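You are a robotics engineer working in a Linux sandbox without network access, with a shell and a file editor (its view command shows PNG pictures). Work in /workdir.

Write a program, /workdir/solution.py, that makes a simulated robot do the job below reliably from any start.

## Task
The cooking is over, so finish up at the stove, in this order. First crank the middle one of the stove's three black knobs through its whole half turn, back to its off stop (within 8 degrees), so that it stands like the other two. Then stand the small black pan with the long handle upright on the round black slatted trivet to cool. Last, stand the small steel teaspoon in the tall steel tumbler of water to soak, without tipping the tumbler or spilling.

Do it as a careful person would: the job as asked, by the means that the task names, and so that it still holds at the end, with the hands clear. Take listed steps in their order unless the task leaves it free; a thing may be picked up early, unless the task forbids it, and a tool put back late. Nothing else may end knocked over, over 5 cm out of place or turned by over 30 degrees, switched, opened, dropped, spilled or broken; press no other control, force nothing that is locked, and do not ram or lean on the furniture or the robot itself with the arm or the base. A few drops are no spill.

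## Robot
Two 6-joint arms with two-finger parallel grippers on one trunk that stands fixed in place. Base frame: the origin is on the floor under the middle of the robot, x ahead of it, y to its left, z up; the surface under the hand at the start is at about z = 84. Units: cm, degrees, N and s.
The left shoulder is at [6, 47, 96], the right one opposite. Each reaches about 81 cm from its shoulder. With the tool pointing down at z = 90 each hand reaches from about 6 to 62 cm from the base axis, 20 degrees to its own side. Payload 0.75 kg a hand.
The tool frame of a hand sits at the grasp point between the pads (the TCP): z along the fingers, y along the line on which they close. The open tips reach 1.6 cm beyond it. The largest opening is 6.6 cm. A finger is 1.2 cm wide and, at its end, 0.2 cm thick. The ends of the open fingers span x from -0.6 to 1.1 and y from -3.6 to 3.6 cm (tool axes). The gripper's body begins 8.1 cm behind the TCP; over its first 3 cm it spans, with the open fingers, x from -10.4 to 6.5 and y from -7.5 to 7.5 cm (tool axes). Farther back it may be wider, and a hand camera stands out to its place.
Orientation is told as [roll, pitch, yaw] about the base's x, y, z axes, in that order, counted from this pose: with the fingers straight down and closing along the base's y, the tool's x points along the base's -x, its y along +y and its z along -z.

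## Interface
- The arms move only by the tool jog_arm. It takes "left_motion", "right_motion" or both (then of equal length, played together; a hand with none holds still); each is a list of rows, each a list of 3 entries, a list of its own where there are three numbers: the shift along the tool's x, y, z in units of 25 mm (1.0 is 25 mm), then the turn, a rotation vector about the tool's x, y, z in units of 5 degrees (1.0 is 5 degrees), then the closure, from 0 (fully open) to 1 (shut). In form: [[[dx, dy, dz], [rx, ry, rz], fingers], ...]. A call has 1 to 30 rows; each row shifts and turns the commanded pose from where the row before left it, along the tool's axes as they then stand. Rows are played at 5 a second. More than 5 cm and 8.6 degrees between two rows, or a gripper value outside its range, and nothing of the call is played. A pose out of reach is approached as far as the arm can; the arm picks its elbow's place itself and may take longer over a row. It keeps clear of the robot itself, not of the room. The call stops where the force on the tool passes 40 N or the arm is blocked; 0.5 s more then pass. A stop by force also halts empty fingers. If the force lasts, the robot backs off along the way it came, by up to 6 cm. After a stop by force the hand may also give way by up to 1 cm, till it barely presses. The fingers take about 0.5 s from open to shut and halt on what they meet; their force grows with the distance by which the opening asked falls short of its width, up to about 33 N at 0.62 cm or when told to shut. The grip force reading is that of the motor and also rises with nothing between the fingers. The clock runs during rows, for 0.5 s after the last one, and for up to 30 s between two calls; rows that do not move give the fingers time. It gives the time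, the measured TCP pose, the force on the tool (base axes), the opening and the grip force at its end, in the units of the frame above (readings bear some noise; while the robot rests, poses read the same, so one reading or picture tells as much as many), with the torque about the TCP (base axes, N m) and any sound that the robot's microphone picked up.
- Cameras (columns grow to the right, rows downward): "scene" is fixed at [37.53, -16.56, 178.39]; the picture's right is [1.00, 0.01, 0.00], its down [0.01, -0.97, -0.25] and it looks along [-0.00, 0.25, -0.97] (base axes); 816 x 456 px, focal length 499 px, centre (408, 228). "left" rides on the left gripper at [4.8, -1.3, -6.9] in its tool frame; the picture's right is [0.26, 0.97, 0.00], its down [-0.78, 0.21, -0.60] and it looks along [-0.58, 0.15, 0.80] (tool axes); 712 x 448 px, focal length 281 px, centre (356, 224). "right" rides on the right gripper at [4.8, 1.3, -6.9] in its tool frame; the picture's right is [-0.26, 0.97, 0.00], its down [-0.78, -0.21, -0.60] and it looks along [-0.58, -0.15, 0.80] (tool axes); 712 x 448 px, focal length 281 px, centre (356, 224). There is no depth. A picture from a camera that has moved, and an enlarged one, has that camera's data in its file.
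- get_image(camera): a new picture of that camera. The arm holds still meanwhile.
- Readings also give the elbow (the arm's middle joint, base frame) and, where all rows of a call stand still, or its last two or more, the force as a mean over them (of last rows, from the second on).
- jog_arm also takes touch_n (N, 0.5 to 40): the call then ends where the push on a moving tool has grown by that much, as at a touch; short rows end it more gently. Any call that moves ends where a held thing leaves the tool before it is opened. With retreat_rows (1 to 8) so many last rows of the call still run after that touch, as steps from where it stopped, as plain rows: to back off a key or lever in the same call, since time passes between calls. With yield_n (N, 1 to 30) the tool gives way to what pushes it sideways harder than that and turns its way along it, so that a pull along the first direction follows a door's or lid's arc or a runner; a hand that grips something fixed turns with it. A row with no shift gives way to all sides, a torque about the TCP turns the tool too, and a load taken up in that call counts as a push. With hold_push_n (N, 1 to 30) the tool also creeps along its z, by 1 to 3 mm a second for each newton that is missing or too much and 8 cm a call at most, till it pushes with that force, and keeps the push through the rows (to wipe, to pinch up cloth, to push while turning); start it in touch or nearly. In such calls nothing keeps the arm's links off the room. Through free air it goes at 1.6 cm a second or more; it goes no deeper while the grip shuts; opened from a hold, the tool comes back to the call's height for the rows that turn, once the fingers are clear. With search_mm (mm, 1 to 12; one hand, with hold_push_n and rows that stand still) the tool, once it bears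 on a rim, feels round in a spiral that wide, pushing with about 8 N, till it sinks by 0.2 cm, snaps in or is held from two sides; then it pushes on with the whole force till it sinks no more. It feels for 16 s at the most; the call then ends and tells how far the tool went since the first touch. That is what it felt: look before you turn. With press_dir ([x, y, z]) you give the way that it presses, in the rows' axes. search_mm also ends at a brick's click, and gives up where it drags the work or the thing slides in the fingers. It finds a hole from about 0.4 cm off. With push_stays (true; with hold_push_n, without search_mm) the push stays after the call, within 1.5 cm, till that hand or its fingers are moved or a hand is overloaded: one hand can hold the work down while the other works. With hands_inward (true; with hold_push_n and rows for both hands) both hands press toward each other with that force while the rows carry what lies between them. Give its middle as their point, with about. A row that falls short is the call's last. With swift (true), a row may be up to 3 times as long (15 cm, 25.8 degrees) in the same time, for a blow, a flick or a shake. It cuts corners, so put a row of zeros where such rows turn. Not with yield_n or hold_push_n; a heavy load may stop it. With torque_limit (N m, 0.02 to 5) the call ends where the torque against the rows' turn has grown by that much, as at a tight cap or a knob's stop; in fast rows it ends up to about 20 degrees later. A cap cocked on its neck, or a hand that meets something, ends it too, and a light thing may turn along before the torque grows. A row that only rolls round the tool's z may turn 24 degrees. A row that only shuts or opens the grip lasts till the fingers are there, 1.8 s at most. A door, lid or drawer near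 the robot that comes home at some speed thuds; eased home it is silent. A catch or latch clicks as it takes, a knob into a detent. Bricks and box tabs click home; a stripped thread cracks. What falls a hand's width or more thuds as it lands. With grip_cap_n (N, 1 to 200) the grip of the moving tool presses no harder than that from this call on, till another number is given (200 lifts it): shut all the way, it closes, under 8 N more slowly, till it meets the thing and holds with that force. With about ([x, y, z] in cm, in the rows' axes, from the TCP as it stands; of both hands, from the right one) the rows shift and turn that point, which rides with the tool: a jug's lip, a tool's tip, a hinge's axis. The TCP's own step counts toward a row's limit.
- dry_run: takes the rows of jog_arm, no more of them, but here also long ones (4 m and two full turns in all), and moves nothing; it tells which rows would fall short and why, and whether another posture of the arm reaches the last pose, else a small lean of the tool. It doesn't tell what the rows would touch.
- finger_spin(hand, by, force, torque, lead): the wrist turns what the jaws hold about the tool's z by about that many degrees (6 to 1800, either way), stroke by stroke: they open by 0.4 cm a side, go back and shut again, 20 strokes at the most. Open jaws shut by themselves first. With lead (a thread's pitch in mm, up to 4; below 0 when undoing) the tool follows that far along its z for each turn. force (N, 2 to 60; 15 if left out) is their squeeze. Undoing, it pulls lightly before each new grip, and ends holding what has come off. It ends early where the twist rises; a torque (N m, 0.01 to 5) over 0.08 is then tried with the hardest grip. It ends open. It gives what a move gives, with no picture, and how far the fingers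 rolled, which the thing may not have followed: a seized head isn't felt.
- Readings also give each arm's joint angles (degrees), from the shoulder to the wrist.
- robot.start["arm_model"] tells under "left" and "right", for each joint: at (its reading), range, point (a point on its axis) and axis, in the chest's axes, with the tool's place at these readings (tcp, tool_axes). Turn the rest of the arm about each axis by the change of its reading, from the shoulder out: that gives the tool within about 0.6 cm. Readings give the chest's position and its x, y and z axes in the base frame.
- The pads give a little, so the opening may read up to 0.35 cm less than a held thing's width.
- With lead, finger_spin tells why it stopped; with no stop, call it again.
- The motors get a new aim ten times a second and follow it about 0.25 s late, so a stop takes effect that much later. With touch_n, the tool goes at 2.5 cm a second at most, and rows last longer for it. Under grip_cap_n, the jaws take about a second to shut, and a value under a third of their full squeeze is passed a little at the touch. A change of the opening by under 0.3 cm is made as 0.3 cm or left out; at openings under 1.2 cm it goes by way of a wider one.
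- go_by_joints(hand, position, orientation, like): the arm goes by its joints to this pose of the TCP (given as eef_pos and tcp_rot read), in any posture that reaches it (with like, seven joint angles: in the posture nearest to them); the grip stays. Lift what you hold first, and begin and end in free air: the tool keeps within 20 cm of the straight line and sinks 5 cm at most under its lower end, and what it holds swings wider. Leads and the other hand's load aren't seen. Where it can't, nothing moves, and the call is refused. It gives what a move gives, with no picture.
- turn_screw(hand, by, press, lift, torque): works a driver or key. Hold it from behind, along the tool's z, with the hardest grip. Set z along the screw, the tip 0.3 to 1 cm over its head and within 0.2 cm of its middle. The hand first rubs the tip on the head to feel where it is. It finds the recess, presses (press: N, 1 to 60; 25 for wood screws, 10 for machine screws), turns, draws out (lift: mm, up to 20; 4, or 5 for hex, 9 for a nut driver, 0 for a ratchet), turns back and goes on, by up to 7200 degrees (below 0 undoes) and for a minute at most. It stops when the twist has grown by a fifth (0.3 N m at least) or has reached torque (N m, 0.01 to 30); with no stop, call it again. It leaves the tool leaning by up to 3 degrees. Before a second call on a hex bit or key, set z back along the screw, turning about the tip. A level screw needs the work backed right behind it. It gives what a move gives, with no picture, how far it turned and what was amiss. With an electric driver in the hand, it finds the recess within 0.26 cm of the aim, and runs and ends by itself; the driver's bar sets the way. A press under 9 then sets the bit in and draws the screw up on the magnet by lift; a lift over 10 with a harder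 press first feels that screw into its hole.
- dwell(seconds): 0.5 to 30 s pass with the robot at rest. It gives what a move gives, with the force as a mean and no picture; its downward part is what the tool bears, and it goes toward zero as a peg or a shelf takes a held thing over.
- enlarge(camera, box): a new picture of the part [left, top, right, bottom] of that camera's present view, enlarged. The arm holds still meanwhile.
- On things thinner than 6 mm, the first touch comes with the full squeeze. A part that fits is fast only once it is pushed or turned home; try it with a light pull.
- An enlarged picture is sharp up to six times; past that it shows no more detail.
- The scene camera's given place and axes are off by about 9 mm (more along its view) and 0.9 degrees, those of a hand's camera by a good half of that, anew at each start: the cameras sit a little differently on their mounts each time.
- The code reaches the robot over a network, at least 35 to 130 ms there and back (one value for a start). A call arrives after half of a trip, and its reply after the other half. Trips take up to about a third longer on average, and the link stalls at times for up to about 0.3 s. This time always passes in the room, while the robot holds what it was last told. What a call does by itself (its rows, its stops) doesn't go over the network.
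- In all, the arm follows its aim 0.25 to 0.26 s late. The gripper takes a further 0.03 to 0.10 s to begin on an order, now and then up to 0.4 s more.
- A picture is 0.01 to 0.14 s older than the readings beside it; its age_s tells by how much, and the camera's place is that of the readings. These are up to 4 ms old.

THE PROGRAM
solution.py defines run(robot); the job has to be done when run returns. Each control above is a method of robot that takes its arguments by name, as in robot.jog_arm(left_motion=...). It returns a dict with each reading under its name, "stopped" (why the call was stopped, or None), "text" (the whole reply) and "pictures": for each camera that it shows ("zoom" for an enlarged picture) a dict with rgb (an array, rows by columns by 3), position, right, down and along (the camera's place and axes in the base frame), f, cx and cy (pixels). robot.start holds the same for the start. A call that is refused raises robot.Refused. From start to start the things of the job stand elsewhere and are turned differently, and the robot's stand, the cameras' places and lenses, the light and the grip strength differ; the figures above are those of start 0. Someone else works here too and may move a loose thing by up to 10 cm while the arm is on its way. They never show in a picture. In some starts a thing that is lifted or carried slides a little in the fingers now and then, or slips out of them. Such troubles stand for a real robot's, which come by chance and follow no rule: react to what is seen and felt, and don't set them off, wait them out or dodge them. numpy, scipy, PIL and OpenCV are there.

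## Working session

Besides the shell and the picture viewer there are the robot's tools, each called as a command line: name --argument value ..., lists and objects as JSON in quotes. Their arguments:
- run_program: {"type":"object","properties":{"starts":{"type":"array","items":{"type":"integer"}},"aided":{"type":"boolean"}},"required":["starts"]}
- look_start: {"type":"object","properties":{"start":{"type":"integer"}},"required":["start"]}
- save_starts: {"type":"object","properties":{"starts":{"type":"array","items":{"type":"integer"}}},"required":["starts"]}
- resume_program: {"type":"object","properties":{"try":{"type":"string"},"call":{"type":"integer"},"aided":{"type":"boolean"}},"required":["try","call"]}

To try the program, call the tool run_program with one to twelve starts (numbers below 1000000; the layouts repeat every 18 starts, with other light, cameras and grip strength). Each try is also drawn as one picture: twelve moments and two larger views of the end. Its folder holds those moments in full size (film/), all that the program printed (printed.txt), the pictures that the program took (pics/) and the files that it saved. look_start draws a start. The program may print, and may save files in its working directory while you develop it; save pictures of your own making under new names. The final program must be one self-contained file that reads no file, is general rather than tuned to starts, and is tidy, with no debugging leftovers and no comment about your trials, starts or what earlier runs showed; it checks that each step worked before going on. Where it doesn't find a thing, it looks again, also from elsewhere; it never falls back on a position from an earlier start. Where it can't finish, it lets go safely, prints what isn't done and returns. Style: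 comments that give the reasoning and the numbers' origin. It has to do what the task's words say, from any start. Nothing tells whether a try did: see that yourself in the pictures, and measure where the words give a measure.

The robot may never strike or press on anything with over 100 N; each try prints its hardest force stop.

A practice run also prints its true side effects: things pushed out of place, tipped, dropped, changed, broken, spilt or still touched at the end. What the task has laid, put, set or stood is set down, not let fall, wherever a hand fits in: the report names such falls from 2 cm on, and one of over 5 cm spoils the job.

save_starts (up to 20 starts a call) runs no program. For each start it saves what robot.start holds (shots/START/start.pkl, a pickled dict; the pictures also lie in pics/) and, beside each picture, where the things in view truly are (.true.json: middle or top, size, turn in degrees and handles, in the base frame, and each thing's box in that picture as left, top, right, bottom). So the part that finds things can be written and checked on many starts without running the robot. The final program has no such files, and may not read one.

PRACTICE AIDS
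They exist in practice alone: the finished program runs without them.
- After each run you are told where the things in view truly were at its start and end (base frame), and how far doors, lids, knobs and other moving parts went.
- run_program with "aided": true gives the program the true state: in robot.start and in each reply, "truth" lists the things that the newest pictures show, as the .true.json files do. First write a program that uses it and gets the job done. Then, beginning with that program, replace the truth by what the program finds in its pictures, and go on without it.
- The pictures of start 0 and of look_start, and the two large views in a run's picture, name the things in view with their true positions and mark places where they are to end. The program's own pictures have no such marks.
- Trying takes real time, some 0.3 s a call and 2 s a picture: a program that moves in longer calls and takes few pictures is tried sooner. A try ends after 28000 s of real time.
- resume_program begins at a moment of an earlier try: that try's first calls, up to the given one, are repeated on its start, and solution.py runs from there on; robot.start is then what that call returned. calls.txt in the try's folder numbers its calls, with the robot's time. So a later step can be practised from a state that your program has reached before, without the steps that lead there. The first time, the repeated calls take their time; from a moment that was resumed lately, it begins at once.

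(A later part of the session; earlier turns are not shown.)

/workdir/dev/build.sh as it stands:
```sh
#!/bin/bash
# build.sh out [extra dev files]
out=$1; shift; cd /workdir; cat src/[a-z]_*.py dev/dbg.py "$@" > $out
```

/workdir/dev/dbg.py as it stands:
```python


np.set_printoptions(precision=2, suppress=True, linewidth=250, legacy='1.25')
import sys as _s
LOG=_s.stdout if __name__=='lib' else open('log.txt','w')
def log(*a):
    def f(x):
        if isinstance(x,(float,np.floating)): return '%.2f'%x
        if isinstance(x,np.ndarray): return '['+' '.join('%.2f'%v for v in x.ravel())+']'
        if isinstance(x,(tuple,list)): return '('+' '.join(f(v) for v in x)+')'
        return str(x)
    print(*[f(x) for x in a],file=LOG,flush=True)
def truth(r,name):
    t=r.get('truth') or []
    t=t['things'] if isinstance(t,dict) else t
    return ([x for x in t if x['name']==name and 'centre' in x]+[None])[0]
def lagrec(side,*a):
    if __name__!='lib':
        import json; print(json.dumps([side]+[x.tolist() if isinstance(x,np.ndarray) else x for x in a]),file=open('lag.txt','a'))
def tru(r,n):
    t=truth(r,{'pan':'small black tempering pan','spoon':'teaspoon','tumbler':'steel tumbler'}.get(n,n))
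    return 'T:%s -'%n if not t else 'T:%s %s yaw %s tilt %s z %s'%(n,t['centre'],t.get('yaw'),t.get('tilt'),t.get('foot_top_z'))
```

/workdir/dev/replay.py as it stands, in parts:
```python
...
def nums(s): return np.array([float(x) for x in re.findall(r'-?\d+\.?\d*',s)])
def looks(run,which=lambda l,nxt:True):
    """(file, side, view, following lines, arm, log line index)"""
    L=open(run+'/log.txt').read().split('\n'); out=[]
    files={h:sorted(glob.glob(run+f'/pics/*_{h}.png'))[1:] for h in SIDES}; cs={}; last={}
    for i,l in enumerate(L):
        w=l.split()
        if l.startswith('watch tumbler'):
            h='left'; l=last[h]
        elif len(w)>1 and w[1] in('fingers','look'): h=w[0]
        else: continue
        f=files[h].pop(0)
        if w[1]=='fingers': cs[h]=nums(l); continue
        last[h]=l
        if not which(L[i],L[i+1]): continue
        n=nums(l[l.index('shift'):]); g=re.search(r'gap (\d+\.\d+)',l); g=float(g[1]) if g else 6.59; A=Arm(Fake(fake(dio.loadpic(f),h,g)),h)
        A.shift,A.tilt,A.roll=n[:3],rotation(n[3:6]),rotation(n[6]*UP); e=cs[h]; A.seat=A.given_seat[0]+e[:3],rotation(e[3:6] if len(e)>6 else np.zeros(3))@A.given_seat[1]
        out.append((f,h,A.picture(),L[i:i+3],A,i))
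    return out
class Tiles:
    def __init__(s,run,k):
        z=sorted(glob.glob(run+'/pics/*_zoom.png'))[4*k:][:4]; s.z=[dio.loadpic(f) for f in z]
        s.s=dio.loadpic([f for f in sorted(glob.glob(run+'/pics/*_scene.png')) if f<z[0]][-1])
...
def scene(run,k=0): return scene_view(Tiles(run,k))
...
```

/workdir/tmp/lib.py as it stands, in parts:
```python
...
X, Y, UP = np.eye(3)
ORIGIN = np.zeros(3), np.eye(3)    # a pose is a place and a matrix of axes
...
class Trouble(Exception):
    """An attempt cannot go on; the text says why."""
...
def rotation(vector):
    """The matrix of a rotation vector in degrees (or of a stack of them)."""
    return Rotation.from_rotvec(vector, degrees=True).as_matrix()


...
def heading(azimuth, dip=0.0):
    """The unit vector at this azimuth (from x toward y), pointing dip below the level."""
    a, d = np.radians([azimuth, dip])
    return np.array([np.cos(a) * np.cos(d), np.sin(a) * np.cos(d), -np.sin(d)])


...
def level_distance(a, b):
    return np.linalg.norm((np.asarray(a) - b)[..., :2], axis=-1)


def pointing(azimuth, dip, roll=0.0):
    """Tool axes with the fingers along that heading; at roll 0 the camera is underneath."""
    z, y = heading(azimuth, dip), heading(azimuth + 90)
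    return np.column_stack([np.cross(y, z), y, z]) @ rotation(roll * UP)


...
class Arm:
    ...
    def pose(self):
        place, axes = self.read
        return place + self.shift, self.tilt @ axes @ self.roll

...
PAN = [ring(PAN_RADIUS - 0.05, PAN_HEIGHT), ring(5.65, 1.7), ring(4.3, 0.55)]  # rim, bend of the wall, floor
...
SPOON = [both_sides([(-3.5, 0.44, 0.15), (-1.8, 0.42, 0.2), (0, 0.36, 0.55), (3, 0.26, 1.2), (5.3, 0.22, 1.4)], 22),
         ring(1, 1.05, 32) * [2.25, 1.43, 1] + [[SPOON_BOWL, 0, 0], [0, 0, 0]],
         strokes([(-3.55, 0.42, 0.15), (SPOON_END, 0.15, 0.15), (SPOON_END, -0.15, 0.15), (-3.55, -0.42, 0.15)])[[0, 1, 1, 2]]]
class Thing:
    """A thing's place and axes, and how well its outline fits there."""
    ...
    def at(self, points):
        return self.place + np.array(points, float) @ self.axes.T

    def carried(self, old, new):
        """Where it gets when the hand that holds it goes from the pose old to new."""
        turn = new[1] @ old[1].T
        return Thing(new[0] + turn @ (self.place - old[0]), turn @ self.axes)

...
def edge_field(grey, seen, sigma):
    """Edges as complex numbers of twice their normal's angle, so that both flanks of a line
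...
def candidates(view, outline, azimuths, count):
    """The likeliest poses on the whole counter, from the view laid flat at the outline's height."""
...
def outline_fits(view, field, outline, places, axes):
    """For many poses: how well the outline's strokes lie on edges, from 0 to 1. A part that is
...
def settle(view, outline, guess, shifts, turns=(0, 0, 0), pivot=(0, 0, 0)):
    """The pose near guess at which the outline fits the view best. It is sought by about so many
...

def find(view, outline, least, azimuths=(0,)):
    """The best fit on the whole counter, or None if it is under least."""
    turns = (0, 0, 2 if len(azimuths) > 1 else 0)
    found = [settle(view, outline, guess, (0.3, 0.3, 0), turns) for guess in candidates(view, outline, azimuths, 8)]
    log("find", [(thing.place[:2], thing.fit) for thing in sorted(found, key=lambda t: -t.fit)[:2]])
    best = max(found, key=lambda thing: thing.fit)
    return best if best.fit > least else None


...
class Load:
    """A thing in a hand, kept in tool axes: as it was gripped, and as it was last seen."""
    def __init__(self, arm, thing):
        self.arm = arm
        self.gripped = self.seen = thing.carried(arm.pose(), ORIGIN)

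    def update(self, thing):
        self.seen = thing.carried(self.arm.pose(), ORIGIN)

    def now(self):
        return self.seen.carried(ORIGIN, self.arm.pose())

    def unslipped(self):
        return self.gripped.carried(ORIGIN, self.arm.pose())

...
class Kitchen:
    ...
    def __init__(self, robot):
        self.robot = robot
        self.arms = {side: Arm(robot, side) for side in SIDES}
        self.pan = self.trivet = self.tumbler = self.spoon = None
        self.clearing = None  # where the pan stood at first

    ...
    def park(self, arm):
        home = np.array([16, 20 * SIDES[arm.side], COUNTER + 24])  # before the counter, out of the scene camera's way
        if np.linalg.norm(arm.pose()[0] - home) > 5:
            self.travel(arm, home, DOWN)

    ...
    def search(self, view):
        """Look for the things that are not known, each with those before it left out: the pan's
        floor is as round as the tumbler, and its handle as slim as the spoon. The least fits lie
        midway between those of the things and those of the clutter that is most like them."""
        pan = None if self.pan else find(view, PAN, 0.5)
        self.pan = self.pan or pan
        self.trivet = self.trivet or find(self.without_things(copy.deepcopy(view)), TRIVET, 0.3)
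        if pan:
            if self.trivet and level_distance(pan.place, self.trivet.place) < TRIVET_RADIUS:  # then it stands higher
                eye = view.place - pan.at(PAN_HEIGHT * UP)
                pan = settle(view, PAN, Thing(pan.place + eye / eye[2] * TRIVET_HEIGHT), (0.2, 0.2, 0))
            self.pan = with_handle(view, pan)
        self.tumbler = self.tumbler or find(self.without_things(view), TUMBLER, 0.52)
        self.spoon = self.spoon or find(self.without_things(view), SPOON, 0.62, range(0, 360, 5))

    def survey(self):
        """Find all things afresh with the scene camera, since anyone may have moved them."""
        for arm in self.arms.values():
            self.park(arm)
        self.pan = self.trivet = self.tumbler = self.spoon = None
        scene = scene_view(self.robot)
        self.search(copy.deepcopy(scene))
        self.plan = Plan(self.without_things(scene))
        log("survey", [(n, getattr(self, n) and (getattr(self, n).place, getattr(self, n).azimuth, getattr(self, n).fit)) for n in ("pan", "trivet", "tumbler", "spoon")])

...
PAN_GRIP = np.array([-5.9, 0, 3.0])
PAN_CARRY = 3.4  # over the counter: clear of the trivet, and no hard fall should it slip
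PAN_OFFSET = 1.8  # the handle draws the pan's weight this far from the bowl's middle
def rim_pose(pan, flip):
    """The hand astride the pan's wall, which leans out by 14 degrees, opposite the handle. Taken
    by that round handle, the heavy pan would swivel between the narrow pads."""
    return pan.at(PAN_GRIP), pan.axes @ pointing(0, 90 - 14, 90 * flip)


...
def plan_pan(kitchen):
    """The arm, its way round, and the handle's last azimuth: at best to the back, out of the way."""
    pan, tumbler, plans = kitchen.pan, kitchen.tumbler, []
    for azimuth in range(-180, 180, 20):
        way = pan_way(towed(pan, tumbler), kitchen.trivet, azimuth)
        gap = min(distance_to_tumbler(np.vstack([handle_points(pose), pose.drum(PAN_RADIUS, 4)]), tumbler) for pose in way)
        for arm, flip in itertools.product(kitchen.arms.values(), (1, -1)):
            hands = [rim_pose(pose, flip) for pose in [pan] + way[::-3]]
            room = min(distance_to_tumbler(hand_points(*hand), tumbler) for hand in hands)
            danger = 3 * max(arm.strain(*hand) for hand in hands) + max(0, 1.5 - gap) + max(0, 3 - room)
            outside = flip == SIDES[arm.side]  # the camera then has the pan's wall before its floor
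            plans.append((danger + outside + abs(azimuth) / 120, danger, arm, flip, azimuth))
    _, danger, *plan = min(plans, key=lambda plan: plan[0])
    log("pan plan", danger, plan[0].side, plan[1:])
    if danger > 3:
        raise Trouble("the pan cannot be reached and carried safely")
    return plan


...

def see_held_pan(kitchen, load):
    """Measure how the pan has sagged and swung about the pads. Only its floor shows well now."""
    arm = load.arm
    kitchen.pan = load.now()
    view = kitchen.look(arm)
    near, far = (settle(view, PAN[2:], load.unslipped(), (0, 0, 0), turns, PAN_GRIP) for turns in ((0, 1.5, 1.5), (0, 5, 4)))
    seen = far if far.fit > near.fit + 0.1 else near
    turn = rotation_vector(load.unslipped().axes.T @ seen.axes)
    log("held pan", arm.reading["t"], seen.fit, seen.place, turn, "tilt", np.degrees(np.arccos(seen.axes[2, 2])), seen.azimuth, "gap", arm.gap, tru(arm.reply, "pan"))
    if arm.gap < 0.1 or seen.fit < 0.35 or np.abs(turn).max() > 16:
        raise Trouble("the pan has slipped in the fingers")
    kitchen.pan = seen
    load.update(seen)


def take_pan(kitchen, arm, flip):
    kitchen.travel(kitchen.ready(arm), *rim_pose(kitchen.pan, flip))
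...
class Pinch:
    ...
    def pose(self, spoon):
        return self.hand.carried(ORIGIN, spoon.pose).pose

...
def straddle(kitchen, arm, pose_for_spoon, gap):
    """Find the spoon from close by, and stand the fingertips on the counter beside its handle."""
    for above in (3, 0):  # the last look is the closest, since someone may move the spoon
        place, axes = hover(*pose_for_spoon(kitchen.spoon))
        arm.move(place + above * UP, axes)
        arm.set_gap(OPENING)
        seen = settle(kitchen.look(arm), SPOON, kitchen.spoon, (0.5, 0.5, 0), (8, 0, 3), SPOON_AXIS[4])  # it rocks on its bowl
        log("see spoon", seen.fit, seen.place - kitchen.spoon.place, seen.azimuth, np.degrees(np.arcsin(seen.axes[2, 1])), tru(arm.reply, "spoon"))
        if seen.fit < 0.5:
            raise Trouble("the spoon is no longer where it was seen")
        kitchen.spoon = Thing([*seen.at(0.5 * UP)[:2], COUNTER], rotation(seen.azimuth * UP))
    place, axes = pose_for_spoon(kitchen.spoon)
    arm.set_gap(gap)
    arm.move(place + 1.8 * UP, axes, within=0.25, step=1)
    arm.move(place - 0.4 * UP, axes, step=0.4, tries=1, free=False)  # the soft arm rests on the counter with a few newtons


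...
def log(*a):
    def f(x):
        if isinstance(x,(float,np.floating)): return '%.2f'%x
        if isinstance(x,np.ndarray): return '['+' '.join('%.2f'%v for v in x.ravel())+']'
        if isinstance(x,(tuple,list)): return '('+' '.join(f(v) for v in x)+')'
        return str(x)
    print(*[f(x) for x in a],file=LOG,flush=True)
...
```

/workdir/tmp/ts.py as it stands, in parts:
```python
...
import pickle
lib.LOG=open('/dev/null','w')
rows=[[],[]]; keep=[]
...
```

View /workdir/tmp/m.png

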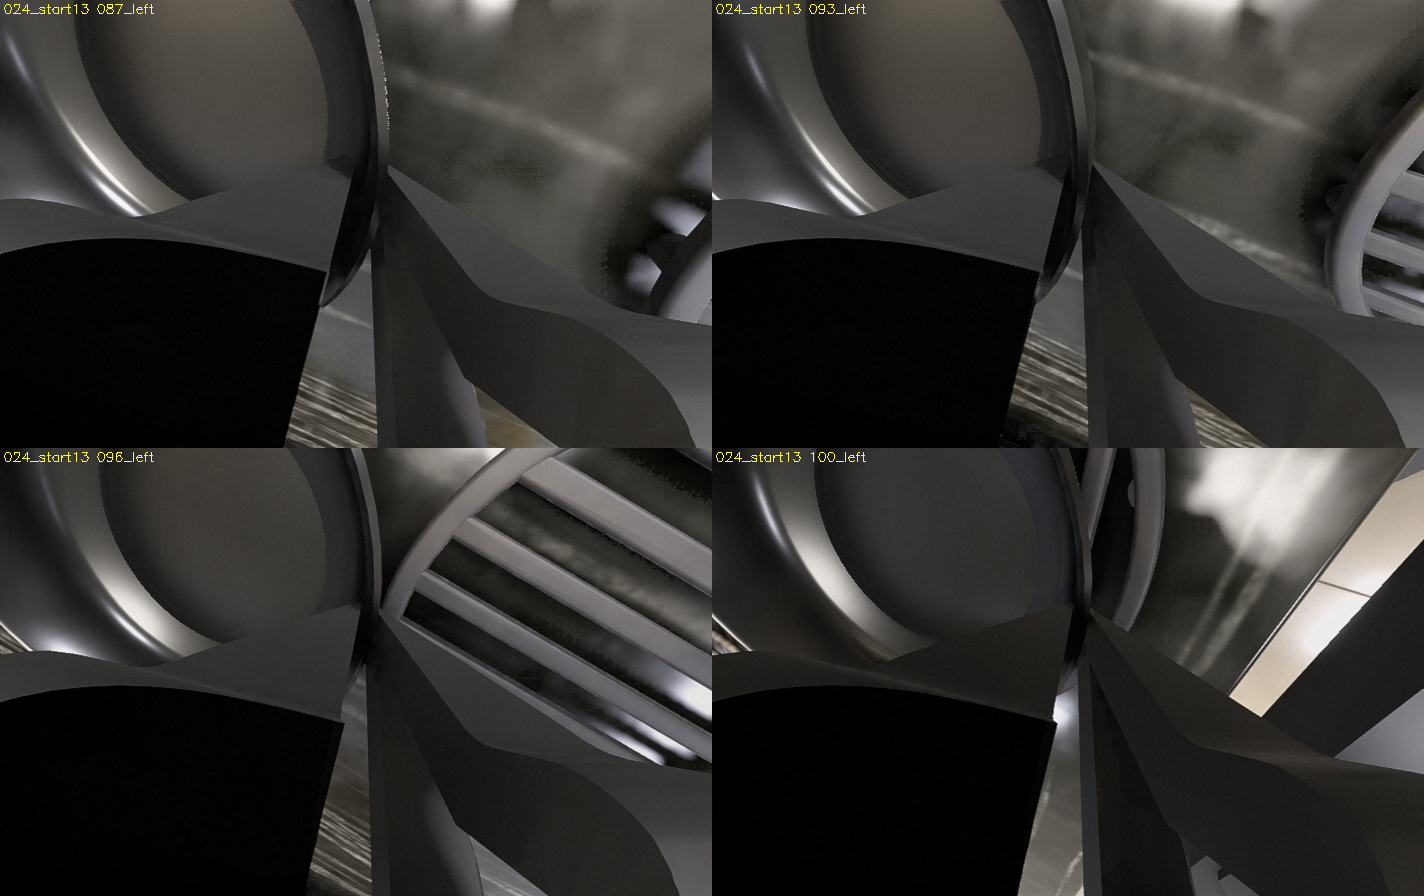

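```bash
cd /workdir && cat > tmp/tp.py <<'E'
import sys; sys.path[:0]=['dev','tmp']
from replay import *
lib.LOG=open('/dev/null','w')
run='runs/'+sys.argv[1]
got=looks(run,lambda l,n:n.startswith('held pan') or n.startswith('gripped'))
LL=open(run+'/log.txt').read().split('\n')
flip=int(re.search(r'\((-?1) ',[l for l in LL if l.startswith('pan plan')][0])[1])
for f,h,v,L,A,i in got[:7]:
    if L[1].startswith('gripped'):
        n=nums(L[1]); az=n[5]; 
        mv=[l for l in LL[:i] if ' move ' in l][-1]; grip=nums(mv)[:3]
        pan=Thing(grip-rotation(az*UP)@PAN_GRIP,rotation(az*UP)); pan=settle(v,PAN[2:],pan,(0.3,0,0),(0,0,5),PAN_GRIP)
        load=Load(A,pan); T0=nums(L[1][L[1].index('T:pan'):]); print(run,h,flip,'grip',pan.fit); continue
    load.arm=A; T=nums(L[1][L[1].index('T:pan'):])
    s='gap %.2f true tilt %d cz %.1f '%(A.gap,T[4],T[2]-87.3)
    for parts,sh,tu in ((PAN[2:],(0,0,0),(0,5,4)),(PAN[2:],(0,0,.5),(0,4,3)),(PAN[1:],(0,0,.5),(0,4,3)),(PAN,(0,0,.5),(0,4,3)),(PAN[::2],(0.05,0,.5),(0,4,3))):
        u=load.unslipped(); g=Thing(u.place,u.axes)
        seen=settle(v,parts,u,sh,tu,PAN_GRIP)
        s+='| %.2f sl %5.2f pit %4.1f cz %4.1f '%(seen.fit,(seen.at(PAN_GRIP)-u.at(PAN_GRIP))[2],np.degrees(np.arcsin(seen.axes[2,0])),seen.at([5.9,0,3.3])[2]-87.3)
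    print(s)
E
for r in 024_start1 024_start3 024_start6 024_start13; do python3 tmp/tp.py $r > tmp/o_$r.txt 2>&1 & done; wait; cat tmp/o_024*.txt
```

```text
runs/024_start1 left -1 grip 0.8876679798624855
gap 0.57 true tilt 2 cz 0.8 | 0.92 sl  0.00 pit -1.2 cz  0.8 | 0.92 sl -0.04 pit -1.0 cz  0.8 | 0.69 sl -0.00 pit -1.2 cz  0.8 | 0.57 sl -0.12 pit -0.6 cz  0.8 | 0.64 sl -0.10 pit -0.6 cz  0.8 
gap 0.57 true tilt 1 cz 3.5 | 0.93 sl  0.00 pit  0.1 cz  3.5 | 0.93 sl -0.07 pit  0.5 cz  3.5 | 0.69 sl -0.55 pit  2.8 cz  3.5 | 0.56 sl -0.16 pit  0.6 cz  3.5 | 0.64 sl -0.28 pit  1.1 cz  3.4 
gap 0.57 true tilt 1 cz 3.3 | 0.91 sl  0.00 pit -0.7 cz  2.7 | 0.91 sl  0.04 pit -0.9 cz  2.7 | 0.68 sl  0.19 pit -1.7 cz  2.7 | 0.56 sl -0.12 pit -0.3 cz  2.7 | 0.63 sl -0.25 pit  0.1 cz  2.6 
gap 0.57 true tilt 1 cz 4.1 | 0.87 sl  0.00 pit  0.5 cz  4.0 | 0.87 sl -0.01 pit  0.6 cz  4.0 | 0.67 sl  0.20 pit -0.4 cz  4.0 | 0.56 sl -0.11 pit  1.2 cz  4.0 | 0.62 sl -0.09 pit  1.1 cz  4.0 
gap 0.57 true tilt 1 cz 3.8 | 0.70 sl  0.00 pit -0.3 cz  3.2 | 0.70 sl  0.05 pit -0.5 cz  3.2 | 0.60 sl -0.49 pit  2.2 cz  3.2 | 0.50 sl -0.14 pit  0.5 cz  3.2 | 0.52 sl -0.13 pit  0.5 cz  3.2 
runs/024_start13 left -1 grip 0.5309216225207183
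gap 0.59 true tilt 3 cz 0.4 | 0.68 sl  0.00 pit -2.6 cz  0.4 | 0.70 sl -0.75 pit  1.0 cz  0.5 | 0.55 sl -1.19 pit  3.1 cz  0.4 | 0.41 sl -0.30 pit -1.4 cz  0.4 | 0.42 sl -0.02 pit -2.3 cz  0.5 
gap 0.59 true tilt 1 cz 3.3 | 0.69 sl  0.00 pit -0.1 cz  3.3 | 0.70 sl -0.56 pit  2.7 cz  3.3 | 0.55 sl -1.19 pit  5.7 cz  3.3 | 0.40 sl -0.29 pit  1.1 cz  3.3 | 0.42 sl  0.00 pit  0.2 cz  3.4 
gap 0.41 true tilt 6 cz 2.9 | 0.61 sl  0.00 pit -0.4 cz  3.3 | 0.61 sl  0.15 pit -1.1 cz  3.4 | 0.49 sl -0.77 pit  3.2 cz  3.3 | 0.37 sl -0.82 pit  3.4 cz  3.3 | 0.46 sl -1.73 pit  6.8 cz  3.1 
gap 0.38 true tilt 7 cz 3.0 | 0.59 sl  0.00 pit -0.2 cz  3.5 | 0.62 sl -0.47 pit  2.1 cz  3.5 | 0.50 sl -0.37 pit  1.6 cz  3.5 | 0.37 sl -0.37 pit  1.6 cz  3.5 | 0.41 sl -1.51 pit  6.4 cz  3.3 
gap 0.38 true tilt 7 cz 3.1 | 0.50 sl  0.00 pit  0.1 cz  3.5 | 0.53 sl -0.63 pit  3.2 cz  3.5 | 0.46 sl -0.37 pit  1.8 cz  3.5 | 0.35 sl -0.38 pit  1.9 cz  3.5 | 0.33 sl -1.26 pit  5.9 cz  3.4 
runs/024_start3 left -1 grip 0.6579517741426352
gap 0.39 true tilt 3 cz 1.4 | 0.67 sl  0.00 pit  1.4 cz  1.5 | 0.74 sl -1.20 pit  7.6 cz  1.5 | 0.66 sl -1.16 pit  7.5 cz  1.5 | 0.53 sl -0.87 pit  6.0 cz  1.5 | 0.61 sl -0.31 pit  3.7 cz  1.6 
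gap 0.39 true tilt 1 cz 3.3 | 0.67 sl  0.00 pit -0.0 cz  3.3 | 0.73 sl -1.27 pit  6.5 cz  3.4 | 0.66 sl -1.19 pit  6.2 cz  3.4 | 0.53 sl -0.94 pit  5.0 cz  3.4 | 0.61 sl -0.20 pit  2.0 cz  3.5 
gap 0.39 true tilt 1 cz 3.3 | 0.65 sl  0.00 pit -0.3 cz  3.3 | 0.69 sl -1.11 pit  5.5 cz  3.4 | 0.64 sl -1.08 pit  5.5 cz  3.4 | 0.52 sl -0.87 pit  4.4 cz  3.4 | 0.59 sl -0.22 pit  1.9 cz  3.5 
gap 0.39 true tilt 2 cz 3.4 | 0.65 sl  0.00 pit  0.4 cz  3.4 | 0.69 sl -1.21 pit  6.7 cz  3.4 | 0.66 sl -1.20 pit  6.7 cz  3.5 | 0.53 sl -1.02 pit  5.8 cz  3.4 | 0.57 sl -0.20 pit  2.4 cz  3.6 
gap 0.39 true tilt 1 cz 3.5 | 0.59 sl  0.00 pit  0.5 cz  3.7 | 0.59 sl  0.10 pit -0.1 cz  3.7 | 0.58 sl -0.66 pit  3.7 cz  3.8 | 0.48 sl -1.09 pit  6.0 cz  3.8 | 0.41 sl -0.15 pit  1.3 cz  3.8 
runs/024_start6 left -1 grip 0.8442809607728889
gap 0.52 true tilt 1 cz 0.7 | 0.84 sl  0.00 pit -1.2 cz  0.8 | 0.84 sl -0.03 pit -1.0 cz  0.8 | 0.79 sl  0.23 pit -2.4 cz  0.7 | 0.64 sl  0.01 pit -1.4 cz  0.7 | 0.62 sl -0.11 pit -0.9 cz  0.7 
gap 0.52 true tilt 0 cz 3.2 | 0.85 sl  0.00 pit -0.0 cz  3.2 | 0.85 sl  0.08 pit -0.4 cz  3.2 | 0.79 sl  0.21 pit -1.2 cz  3.2 | 0.65 sl  0.04 pit -0.4 cz  3.2 | 0.64 sl -0.06 pit  0.1 cz  3.2 
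gap 0.52 true tilt 1 cz 3.3 | 0.83 sl  0.00 pit -0.3 cz  3.3 | 0.84 sl  0.08 pit -0.7 cz  3.3 | 0.77 sl  0.20 pit -1.3 cz  3.3 | 0.62 sl -0.04 pit -0.1 cz  3.3 | 0.62 sl -0.12 pit  0.2 cz  3.3 
gap 0.52 true tilt 0 cz 3.4 | 0.83 sl  0.00 pit  0.2 cz  3.5 | 0.83 sl  0.04 pit  0.0 cz  3.5 | 0.78 sl  0.04 pit  0.1 cz  3.6 | 0.66 sl -0.02 pit  0.3 cz  3.5 | 0.64 sl -0.07 pit  0.5 cz  3.5 
gap 0.52 true tilt 1 cz 3.4 | 0.84 sl  0.00 pit -0.5 cz  3.6 | 0.84 sl  0.14 pit -1.3 cz  3.6 | 0.75 sl  0.27 pit -2.0 cz  3.6 | 0.62 sl  0.26 pit -1.9 cz  3.6 | 0.60 sl -0.26 pit -0.1 cz  3.4 
```

```bash
cd /workdir && python3 - <<'E'
s=open('tmp/tp.py').read()
a=s.index("    for parts,sh,tu in"); b=s.index("    print(s)")
s=s[:a]+'''    u=load.unslipped()
    for parts,sl,sh,tu in ((PAN[::2],0,(0,0,0),(0,1.5,1.5)),(PAN[::2],0,(0,0,0),(0,5,4)),(PAN[::2],.6,(0.15,0,.5),(0,4,3)),(PAN[::2],1.2,(0.1,0,.3),(0,3,3))):
        ax=u.axes@rotation(-4.5*sl*Y); g=Thing(u.at(PAN_GRIP+sl*heading(0,76))-ax@PAN_GRIP,ax)
        seen=settle(v,parts,g,sh,tu,PAN_GRIP)
        s+='| %.2f sl %5.2f x %5.2f pit %4.1f '%(seen.fit,(seen.at(PAN_GRIP)-u.at(PAN_GRIP))[2],(seen.at(PAN_GRIP)-u.at(PAN_GRIP))@u.axes[:,0],np.degrees(np.arcsin(seen.axes[2,0])))
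'''+s[b:]
open('tmp/tp.py','w').write(s)
E
rm tmp/o_*; for r in 024_start1 024_start3 024_start6 024_start13; do python3 tmp/tp.py $r > tmp/o_$r.txt 2>&1 & done; wait; cat tmp/o_024*.txt; grep -l "^held pan" runs/*/log.txt | tr '\n' ' '
```

```text
runs/024_start1 left -1 grip 0.8876679798624855
gap 0.57 true tilt 2 cz 0.8 | 0.62 sl  0.00 x  0.00 pit -1.1 | 0.62 sl  0.00 x -0.00 pit -1.1 | 0.64 sl -0.09 x -0.02 pit -0.7 | 0.63 sl -0.30 x  0.07 pit -0.2 
gap 0.57 true tilt 1 cz 3.5 | 0.62 sl  0.00 x  0.00 pit  0.3 | 0.62 sl  0.00 x  0.00 pit  0.3 | 0.64 sl -0.09 x -0.03 pit  0.8 | 0.64 sl -0.27 x  0.06 pit  1.1 
gap 0.57 true tilt 1 cz 3.3 | 0.61 sl  0.00 x  0.00 pit -1.0 | 0.61 sl  0.00 x  0.00 pit -1.0 | 0.63 sl -0.24 x  0.06 pit  0.1 | 0.63 sl -0.24 x  0.06 pit  0.1 
gap 0.57 true tilt 1 cz 4.1 | 0.61 sl  0.00 x  0.00 pit  0.6 | 0.61 sl  0.00 x  0.00 pit  0.6 | 0.62 sl -0.08 x -0.02 pit  1.1 | 0.60 sl -0.27 x  0.08 pit  1.4 
gap 0.57 true tilt 1 cz 3.8 | 0.48 sl  0.00 x  0.00 pit -0.5 | 0.48 sl  0.00 x -0.00 pit -0.5 | 0.52 sl -0.13 x -0.01 pit  0.5 | 0.51 sl -0.29 x  0.07 pit  0.8 
runs/024_start13 left -1 grip 0.5309216225207183
gap 0.59 true tilt 3 cz 0.4 | 0.41 sl  0.00 x  0.00 pit -2.6 | 0.41 sl  0.00 x  0.00 pit -2.6 | 0.42 sl -0.02 x -0.06 pit -2.3 | 0.41 sl -1.01 x  0.03 pit  2.2 
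gap 0.59 true tilt 1 cz 3.3 | 0.41 sl  0.00 x -0.00 pit  0.0 | 0.41 sl  0.00 x  0.00 pit  0.0 | 0.42 sl -0.00 x -0.06 pit  0.2 | 0.41 sl -1.03 x  0.04 pit  4.9 
gap 0.41 true tilt 6 cz 2.9 | 0.36 sl  0.00 x  0.00 pit -0.4 | 0.36 sl  0.00 x  0.00 pit -0.4 | 0.46 sl -1.82 x  0.30 pit  7.1 | 0.46 sl -1.83 x  0.30 pit  7.1 
gap 0.38 true tilt 7 cz 3.0 | 0.34 sl  0.00 x -0.00 pit -0.1 | 0.34 sl  0.00 x  0.00 pit -0.1 | 0.44 sl -1.84 x  0.34 pit  7.3 | 0.44 sl -1.96 x  0.36 pit  7.8 
gap 0.38 true tilt 7 cz 3.1 | 0.30 sl  0.00 x  0.00 pit  0.2 | 0.30 sl  0.00 x  0.00 pit  0.2 | 0.33 sl -0.82 x  0.28 pit  2.8 | 0.37 sl -2.08 x  0.40 pit  8.6 
runs/024_start3 left -1 grip 0.6579517741426352
gap 0.39 true tilt 3 cz 1.4 | 0.45 sl  0.00 x  0.00 pit  1.4 | 0.45 sl  0.00 x  0.00 pit  1.4 | 0.61 sl -0.32 x -0.18 pit  3.7 | 0.59 sl -0.48 x -0.14 pit  4.4 
gap 0.39 true tilt 1 cz 3.3 | 0.46 sl  0.00 x  0.00 pit -0.1 | 0.46 sl  0.00 x  0.00 pit -0.1 | 0.61 sl -0.21 x -0.22 pit  2.0 | 0.58 sl -0.50 x -0.14 pit  3.0 
gap 0.39 true tilt 1 cz 3.3 | 0.45 sl  0.00 x  0.00 pit -0.3 | 0.45 sl  0.00 x  0.00 pit -0.3 | 0.59 sl -0.22 x -0.21 pit  1.9 | 0.55 sl -0.49 x -0.11 pit  2.8 
gap 0.39 true tilt 2 cz 3.4 | 0.45 sl  0.00 x  0.00 pit  0.4 | 0.45 sl  0.00 x  0.00 pit  0.4 | 0.57 sl -0.19 x -0.22 pit  2.4 | 0.54 sl -0.48 x -0.15 pit  3.7 
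gap 0.39 true tilt 1 cz 3.5 | 0.41 sl  0.00 x  0.00 pit  0.6 | 0.41 sl  0.00 x  0.00 pit  0.6 | 0.46 sl -0.26 x -0.21 pit  2.6 | 0.42 sl -0.36 x  0.07 pit  2.0 
runs/024_start6 left -1 grip 0.8442809607728889
gap 0.52 true tilt 1 cz 0.7 | 0.62 sl  0.00 x  0.00 pit -1.4 | 0.62 sl  0.00 x  0.00 pit -1.4 | 0.61 sl -0.15 x  0.05 pit -0.8 | 0.62 sl -0.42 x  0.16 pit -0.1 
gap 0.52 true tilt 0 cz 3.2 | 0.63 sl  0.00 x  0.00 pit -0.2 | 0.63 sl  0.00 x  0.00 pit -0.2 | 0.63 sl -0.06 x  0.03 pit  0.1 | 0.61 sl -0.51 x  0.23 pit  1.3 
gap 0.52 true tilt 1 cz 3.3 | 0.60 sl  0.00 x  0.00 pit -0.3 | 0.59 sl  0.00 x  0.00 pit -0.3 | 0.62 sl -0.41 x  0.16 pit  0.9 | 0.62 sl -0.41 x  0.16 pit  0.9 
gap 0.52 true tilt 0 cz 3.4 | 0.63 sl  0.00 x  0.00 pit  0.2 | 0.63 sl  0.00 x  0.00 pit  0.1 | 0.64 sl -0.07 x  0.00 pit  0.5 | 0.61 sl -0.90 x  0.20 pit  3.6 
gap 0.52 true tilt 1 cz 3.4 | 0.58 sl  0.00 x  0.00 pit -0.7 | 0.58 sl  0.00 x -0.00 pit -0.7 | 0.62 sl -0.00 x  0.12 pit -1.5 | 0.60 sl -0.38 x  0.14 pit  0.4 
runs/021_start0/log.txt runs/021_start1/log.txt runs/021_start14/log.txt runs/021_start9/log.txt runs/022_start14/log.txt runs/022_start2/log.txt runs/022_start4/log.txt runs/023_start0/log.txt runs/023_start1/log.txt runs/023_start10/log.txt runs/023_start3/log.txt runs/024_start1/log.txt runs/024_start13/log.txt runs/024_start3/log.txt runs/024_start6/log.txt 
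```

```bash
cd /workdir && python3 - <<'E'
def sub(f,a,b,n=1):
    s=open(f).read(); assert s.count(a)>=1,(f,a); open(f,'w').write(s.replace(a,b,n))
sub('src/i_pan.py','''def see_held_pan(kitchen, load):
    """Measure how the pan has sagged and swung about the pads. Only its floor shows well now."""''','''def slid_pan(view, held, seen):
    """The pan's pose if it has slid down in the fingers, else None. Its wall gets steeper toward
    the rim, so a slide lifts the handle by 4 degrees a cm and leaves the floor where it was."""
    axes = seen.axes @ rotation(-5 * Y)
    guess = Thing(held.at(PAN_GRIP + 1.2 * heading(0, 90 - PAN_LEAN)) - axes @ PAN_GRIP, axes)
    slid = settle(view, PAN[::2], guess, (0.1, 0, 0.35), (0, 3, 3), PAN_GRIP)
    better = slid.fit - settle(view, PAN[::2], seen, (0, 0, 0), (0, 0.5, 0.5), PAN_GRIP).fit
    log("slide", better, (held.at(PAN_GRIP) - slid.at(PAN_GRIP))[2])
    return slid if better > 0.05 and (held.at(PAN_GRIP) - slid.at(PAN_GRIP))[2] > 0.8 else None


def see_held_pan(kitchen, load):
    """Measure how the pan has sagged and swung about the pads. Its floor shows best now."""''')
sub('src/i_pan.py','''        raise Trouble("the pan has slipped in the fingers")
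    kitchen.pan = seen
    load.update(seen)
''','''        raise Trouble("the pan has slipped in the fingers")
    if slid := slid_pan(view, load.unslipped(), seen):
        seen = load.rebase(slid)
    kitchen.pan = seen
    load.update(seen)
''')
sub('src/i_pan.py','''        seen = load.rebase(slid)
''','''        seen = slid
        load.regrip(slid)
''')
sub('src/i_pan.py','''PAN_CARRY = 3.4 ''','''PAN_LEAN = 14  # of its wall, outward
PAN_CARRY = 3.4 ''')
sub('src/i_pan.py','''wall, which leans out by 14 degrees, opposite the handle. Taken
    by that round handle, the heavy pan''','''wall, opposite the handle. Taken by that round handle, the
    heavy pan''')
sub('src/i_pan.py','pointing(0, 90 - 14, 90 * flip)','pointing(0, 90 - PAN_LEAN, 90 * flip)')
sub('src/g_kitchen.py','''        self.arm = arm
        self.gripped = self.seen = thing.carried(arm.pose(), ORIGIN)
''','''        self.arm = arm
        self.regrip(thing)

    def regrip(self, thing):
        self.gripped = self.seen = thing.carried(self.arm.pose(), ORIGIN)
''')
E
dev/build.sh tmp/lib.py; cat > tmp/tt.py <<'E'
import sys; sys.path[:0]=['dev','tmp']
from replay import *
lib.LOG=open('/dev/null','w')
def parts(v,t):
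    scale=v.focal/np.linalg.norm(t.place-v.place); field=edge_field(v.grey,v.clear>0,np.clip(scale/14,.8,2))
    return np.array([outline_fits(v,field,[p],t.place[None],t.axes[None])[0] for p in SPOON])
run='runs/'+sys.argv[1]
ims=[]
for f,h,v,L,A,i in looks(run,lambda l,n:n.startswith('find') or n.startswith('see spoon')):
    c=[settle(v,SPOON,g,(.3,.3,0),(0,0,2)) for g in candidates(v,SPOON,range(0,360,5),8)]
    c.sort(key=lambda t:-t.fit)
    print(f[-18:],L[1][:9],*['%s %.2f %s |'%(t.place[:2].round(),t.fit,parts(v,t)) for t in c[:2]])
n=len(glob.glob(run+'/pics/*_zoom.png'))//4
for k in (0,n-2):
    v=scene(run,k); c=[settle(v,SPOON,g,(.3,.3,0),(0,0,2)) for g in candidates(v,SPOON,range(0,360,5),8)]
    c.sort(key=lambda t:-t.fit)
    print('scene',k,*['%s %.2f %s |'%(t.place[:2].round(),t.fit,parts(v,t)) for t in c[:2]])
E
rm tmp/o_*; for r in 024_start1 024_start3 024_start6 024_start13; do python3 tmp/tt.py $r > tmp/o_$r.txt 2>&1 & done; wait; cat tmp/o_024*.txt | cut -c1-150 | head -70
```

```text
/pics/270_left.png see spoon [56.  2.] 0.87 [0.94 0.77 0.9 ] | [56.  2.] 0.87 [0.94 0.77 0.9 ] |
/pics/273_left.png see spoon [69. -6.] 0.48 [0.59 0.32 0.55] | [69. -8.] 0.47 [0.63 0.27 0.52] |
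/pics/284_left.png see spoon [52.  6.] 0.63 [0.94 0.34 0.41] | [ 62. -20.] 0.43 [0.79 0.08 0.18] |
/pics/287_left.png see spoon [52.  6.] 0.72 [0.94 0.38 0.96] | [ 50. -33.] 0.54 [0.73 0.23 0.77] |
pics/314_right.png see spoon [ 61. -13.] 0.69 [0.77 0.58 0.76] | [60. -5.] 0.65 [0.64 0.63 0.74] |
pics/317_right.png see spoon [70. 27.] 0.66 [0.78 0.5  0.77] | [40.  4.] 0.64 [0.89 0.26 0.94] |
scene 0 [56.  2.] 0.91 [0.97 0.83 0.94] | [35. 28.] 0.61 [0.9  0.2  0.83] |
scene 6 [40.  3.] 0.68 [0.8  0.51 0.78] | [27. 19.] 0.48 [0.62 0.23 0.68] |
/pics/122_left.png see spoon [52.  3.] 0.77 [0.99 0.79 0.  ] | [69. -7.] 0.52 [0.67 0.29 0.68] |
/pics/125_left.png see spoon [52.  3.] 0.75 [0.97 0.44 0.93] | [ 74. -40.] 0.52 [0.69 0.49 0.  ] |
/pics/135_left.png see spoon [46.  1.] 0.59 [0.99 0.33 0.  ] | [ 67. -13.] 0.58 [0.73 0.5  0.25] |
/pics/138_left.png see spoon [46.  1.] 0.58 [0.98 0.33 0.  ] | [46.  1.] 0.56 [0.98 0.27 0.  ] |
pics/166_right.png see spoon [69.  5.] 0.75 [0.87 0.65 0.6 ] | [36.  7.] 0.71 [0.94 0.38 0.9 ] |
pics/169_right.png see spoon [36.  7.] 0.69 [0.97 0.3  0.86] | [66.  7.] 0.67 [0.82 0.51 0.61] |
/pics/205_left.png find (([6 [60. 36.] 0.51 [0.66 0.24 0.77] | [64. 12.] 0.51 [0.63 0.28 0.74] |
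pics/209_right.png find (([5 [ 53. -12.] 0.50 [0.83 0.03 0.76] | [ 59. -22.] 0.50 [0.78 0.26 0.27] |
/pics/214_left.png find (([5 [57. 50.] 0.53 [0.8  0.41 0.  ] | [55. 35.] 0.47 [0.72 0.07 0.79] |
pics/218_right.png find (([6 [ 69. -27.] 0.52 [0.44 0.52 0.77] | [ 70. -20.] 0.51 [0.75 0.41 0.  ] |
/pics/222_left.png find (([5 [58. 50.] 0.65 [0.86 0.42 0.59] | [53. 52.] 0.65 [0.87 0.61 0.  ] |
/pics/228_left.png see spoon [57. 50.] 0.53 [0.86 0.34 0.  ] | [60. 48.] 0.49 [0.87 0.   0.63] |
/pics/238_left.png find (([6 [64. 12.] 0.49 [0.61 0.28 0.67] | [59. 36.] 0.48 [0.62 0.18 0.87] |
pics/242_right.png find (([5 [ 64. -18.] 0.48 [0.69 0.25 0.42] | [ 59. -23.] 0.46 [0.72 0.21 0.32] |
/pics/247_left.png find (([5 [36. 41.] 0.46 [0.6  0.31 0.43] | [46. 35.] 0.43 [0.66 0.02 0.82] |
pics/251_right.png find (([6 [ 70. -20.] 0.51 [ 0.77  0.38 -0.03] | [ 69. -27.] 0.50 [0.45 0.46 0.8 ] |
/pics/255_left.png find (([5 [55. 53.] 0.74 [0.95 0.48 0.81] | [53. 52.] 0.65 [0.88 0.61 0.  ] |
/pics/261_left.png see spoon [57. 50.] 0.55 [0.91 0.33 0.  ] | [72. 43.] 0.48 [0.7  0.12 0.74] |
/pics/271_left.png find (([6 [59. 36.] 0.49 [0.64 0.2  0.83] | [64. 10.] 0.47 [0.63 0.38 0.24] |
pics/275_right.png find (([5 [ 59. -23.] 0.48 [0.76 0.23 0.26] | [ 54. -23.] 0.47 [0.7  0.27 0.3 ] |
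/pics/279_left.png find (([5 [57. 50.] 0.55 [0.84 0.41 0.  ] | [36. 41.] 0.44 [0.59 0.29 0.37] |
pics/284_right.png find (([6 [ 69. -26.] 0.52 [0.45 0.5  0.81] | [ 70. -20.] 0.51 [0.75 0.4  0.  ] |
/pics/288_left.png find (([5 [53. 52.] 0.66 [0.89 0.63 0.  ] | [58. 50.] 0.66 [0.83 0.49 0.56] |
/pics/293_left.png see spoon [57. 50.] 0.55 [0.87 0.37 0.  ] | [75. 33.] 0.54 [0.63 0.44 0.5 ] |
/pics/304_left.png find (([6 [59. 36.] 0.49 [0.63 0.19 0.88] | [64. 10.] 0.45 [0.6  0.33 0.32] |
pics/308_right.png find (([5 [ 59. -22.] 0.49 [0.78 0.26 0.21] | [ 54. -23.] 0.47 [0.7  0.29 0.24] |
/pics/312_left.png find (([5 [36. 41.] 0.45 [0.58 0.33 0.39] | [41. 36.] 0.44 [0.58 0.27 0.44] |
pics/317_right.png find (([6 [ 70. -20.] 0.51 [ 0.78  0.39 -0.  ] | [ 69. -27.] 0.51 [0.44 0.51 0.76] |
/pics/321_left.png find (([5 [54. 52.] 0.69 [0.91 0.47 0.62] | [53. 53.] 0.68 [0.94 0.61 0.  ] |
/pics/326_left.png see spoon [57. 50.] 0.57 [0.9  0.38 0.  ] | [71. 40.] 0.47 [ 0.85 -0.08  0.76] |
/pics/337_left.png find (([6 [64. 12.] 0.52 [0.63 0.33 0.73] | [59. 36.] 0.50 [0.65 0.19 0.85] |
pics/341_right.png find (([6 [ 63. -18.] 0.48 [0.67 0.4  0.07] | [ 59. -23.] 0.48 [0.76 0.28 0.12] |
/pics/345_left.png find (([5 [57. 50.] 0.52 [0.8  0.38 0.  ] | [41. 36.] 0.45 [0.58 0.27 0.54] |
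pics/349_right.png find (([6 [ 69. -27.] 0.52 [0.45 0.49 0.82] | [ 70. -20.] 0.50 [0.75 0.39 0.  ] |
/pics/354_left.png find (([5 [54. 52.] 0.68 [0.87 0.46 0.69] | [58. 50.] 0.62 [0.83 0.52 0.24] |
/pics/359_left.png see spoon [57. 50.] 0.58 [0.91 0.39 0.  ] | [71. 41.] 0.51 [0.86 0.12 0.47] |
/pics/369_left.png find (([6 [64. 12.] 0.50 [0.62 0.27 0.73] | [59. 36.] 0.50 [0.64 0.2  0.86] |
pics/373_right.png find (([5 [ 63. -19.] 0.48 [0.7  0.37 0.05] | [ 59. -22.] 0.48 [0.79 0.2  0.27] |
/pics/377_left.png find (([5 [58. 50.] 0.54 [0.84 0.38 0.  ] | [36. 41.] 0.45 [0.59 0.31 0.39] |
pics/381_right.png find (([6 [ 69. -26.] 0.52 [0.45 0.49 0.79] | [ 70. -20.] 0.51 [0.75 0.39 0.  ] |
/pics/386_left.png find (([5 [53. 52.] 0.66 [0.87 0.65 0.  ] | [58. 49.] 0.63 [0.85 0.55 0.12] |
/pics/391_left.png see spoon [57. 50.] 0.54 [0.9  0.31 0.  ] | [60. 48.] 0.48 [0.86 0.   0.6 ] |
scene 0 [52.  3.] 0.86 [0.98 0.71 0.94] | [32. 29.] 0.62 [0.89 0.28 0.73] |
scene 9 [58. -4.] 0.45 [0.65 0.13 0.71] | [64. -1.] 0.45 [0.74 0.24 0.08] |
/pics/122_left.png see spoon [54. -1.] 0.87 [0.97 0.72 0.95] | [54. -1.] 0.86 [0.96 0.71 0.92] |
/pics/125_left.png see spoon [51. -8.] 0.75 [0.93 0.45 0.97] | [51. -8.] 0.74 [0.93 0.46 0.97] |
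/pics/138_left.png see spoon [51. -8.] 0.84 [0.96 0.65 0.95] | [ 71. -16.] 0.60 [0.67 0.58 0.4 ] |
/pics/141_left.png see spoon [51. -8.] 0.79 [0.93 0.65 0.71] | [51. -8.] 0.75 [0.94 0.66 0.38] |
/pics/150_left.png see spoon [ 68. -10.] 0.63 [0.65 0.61 0.63] | [ 66. -17.] 0.60 [0.59 0.67 0.48] |
/pics/154_left.png see spoon [58. -6.] 0.63 [0.55 0.61 0.95] | [ 60. -14.] 0.61 [0.74 0.51 0.44] |
/pics/174_left.png see spoon [44. -8.] 0.64 [0.97 0.49 0.  ] | [59. -7.] 0.60 [0.67 0.45 0.79] |
/pics/178_left.png see spoon [44. -8.] 0.78 [0.95 0.52 0.98] | [ 60. -19.] 0.54 [0.48 0.67 0.37] |
pics/207_right.png see spoon [38.  4.] 0.79 [0.97 0.54 0.93] | [66. 10.] 0.55 [0.67 0.51 0.29] |
pics/210_right.png see spoon [38.  4.] 0.79 [0.97 0.52 0.97] | [38.  4.] 0.78 [0.96 0.54 0.9 ] |
scene 0 [54. -1.] 0.89 [0.97 0.79 0.91] | [34. 26.] 0.60 [0.84 0.24 0.82] |
scene 6 [38.  4.] 0.75 [0.86 0.59 0.85] | [59. 46.] 0.53 [0.92 0.26 0.01] |
/pics/124_left.png see spoon [55. -1.] 0.85 [0.97 0.67 0.93] | [55. -1.] 0.85 [0.97 0.68 0.93] |
/pics/127_left.png see spoon [66.  9.] 0.47 [0.5  0.45 0.38] | [67. -8.] 0.47 [0.6  0.34 0.38] |
/pics/140_left.png see spoon [49.  3.] 0.74 [0.92 0.46 0.94] | [ 76. -41.] 0.53 [0.71 0.28 0.61] |
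/pics/143_left.png see spoon [49.  3.] 0.72 [0.9  0.45 0.89] | [ 77. -42.] 0.62 [0.7 0.5 0.7] |
/pics/152_left.png see spoon [47.  2.] 0.68 [0.97 0.39 0.53] | [47.  2.] 0.62 [0.95 0.33 0.37] |
/pics/156_left.png see spoon [47.  2.] 0.66 [0.92 0.24 0.97] | [ 78. -37.] 0.54 [0.63 0.48 0.39] |
```

```bash
cd /workdir && python3 - <<'E'
def sub(f,a,b,n=1):
    s=open(f).read(); assert s.count(a)>=1,(f,a); open(f,'w').write(s.replace(a,b,n))
sub('src/f_things.py','''def find(view, outline, least, azimuths=(0,)):
    """The best fit on the whole counter, or None if it is under least."""
    turns = (0, 0, 2 if len(azimuths) > 1 else 0)
    found = [settle(view, outline, guess, (0.3, 0.3, 0), turns) for guess in candidates(view, outline, azimuths, 8)]
    log("find", [(thing.place[:2], thing.fit) for thing in sorted(found, key=lambda t: -t.fit)[:2]])
    best = max(found, key=lambda thing: thing.fit)
    return best if best.fit > least else None
''','''def find(view, outline, least, azimuths=(0,), last=None):
    """The best fit on the counter, or None if it is under least. A thing that was seen before has
    been carried 20 cm and moved 10 at most since; what looks like it farther off is something else."""
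    turns = (0, 0, 2 if len(azimuths) > 1 else 0)
    found = [settle(view, outline, guess, (0.3, 0.3, 0), turns) for guess in candidates(view, outline, azimuths, 8)
             if not last or level_distance(guess.place, last.place) < 32]
    log("find", [(thing.place[:2], thing.fit) for thing in sorted(found, key=lambda t: -t.fit)[:2]])
    return max((thing for thing in found if thing.fit > least), key=lambda thing: thing.fit, default=None)
''')
sub('src/g_kitchen.py','''        self.pan = self.trivet = self.tumbler = self.spoon = None
        self.clearing = None ''','''        self.pan = self.trivet = self.tumbler = self.spoon = self.last_spoon = None
        self.clearing = None ''')
sub('src/g_kitchen.py','SPOON, 0.62, range(0, 360, 5))','SPOON, 0.58, range(0, 360, 5), self.last_spoon)')
sub('src/g_kitchen.py','''            self.park(arm)
        self.pan = self.trivet = self.tumbler = self.spoon = None
''','''            self.park(arm)
        self.last_spoon = self.spoon or self.last_spoon
        self.pan = self.trivet = self.tumbler = self.spoon = None
''')
E
dev/build.sh tmp/lib.py; dev/build.sh solution.py; cat tmp/sp.py; nproc
```

```text
import sys,time; sys.path[:0]=['dev','tmp']
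from lib import *; import dio
class F: pass
for s,d in ((0,[0,0,0]),(1,[0,5,0]),(14,[5,5,0])):
    r=F(); r.start=dio.start(s); K=Kitchen(r); d=np.array(d); print('start',s)
    K.trivet=Thing(np.array([38,28,84])+d); K.tumbler=Thing(np.array([44,-17,84])+d); K.pan=Thing(np.array([36.2,28,85.8])+d); K.clearing=np.array([42,4.2,84])+d
    for m in ([0,0,0],[.7,-8.2,0],[1.4,6.2,0],[-7,3,0],[0,-10,0],[0,-6,0]):
        K.spoon=Thing(np.array([55,-1.8,84])+d+m,rotation(-90*UP)); t=time.time()
        p=plan_soak(K,K.spoon); print(m,'direct %.2f'%p[0],p[3],end=' ')
        try: g=plan_lay(K)[2]; p=plan_soak(K,g); print('      then %.2f'%p[0],p[3],'%.1fs'%(time.time()-t))
        except Trouble as e: print(e)
2
```

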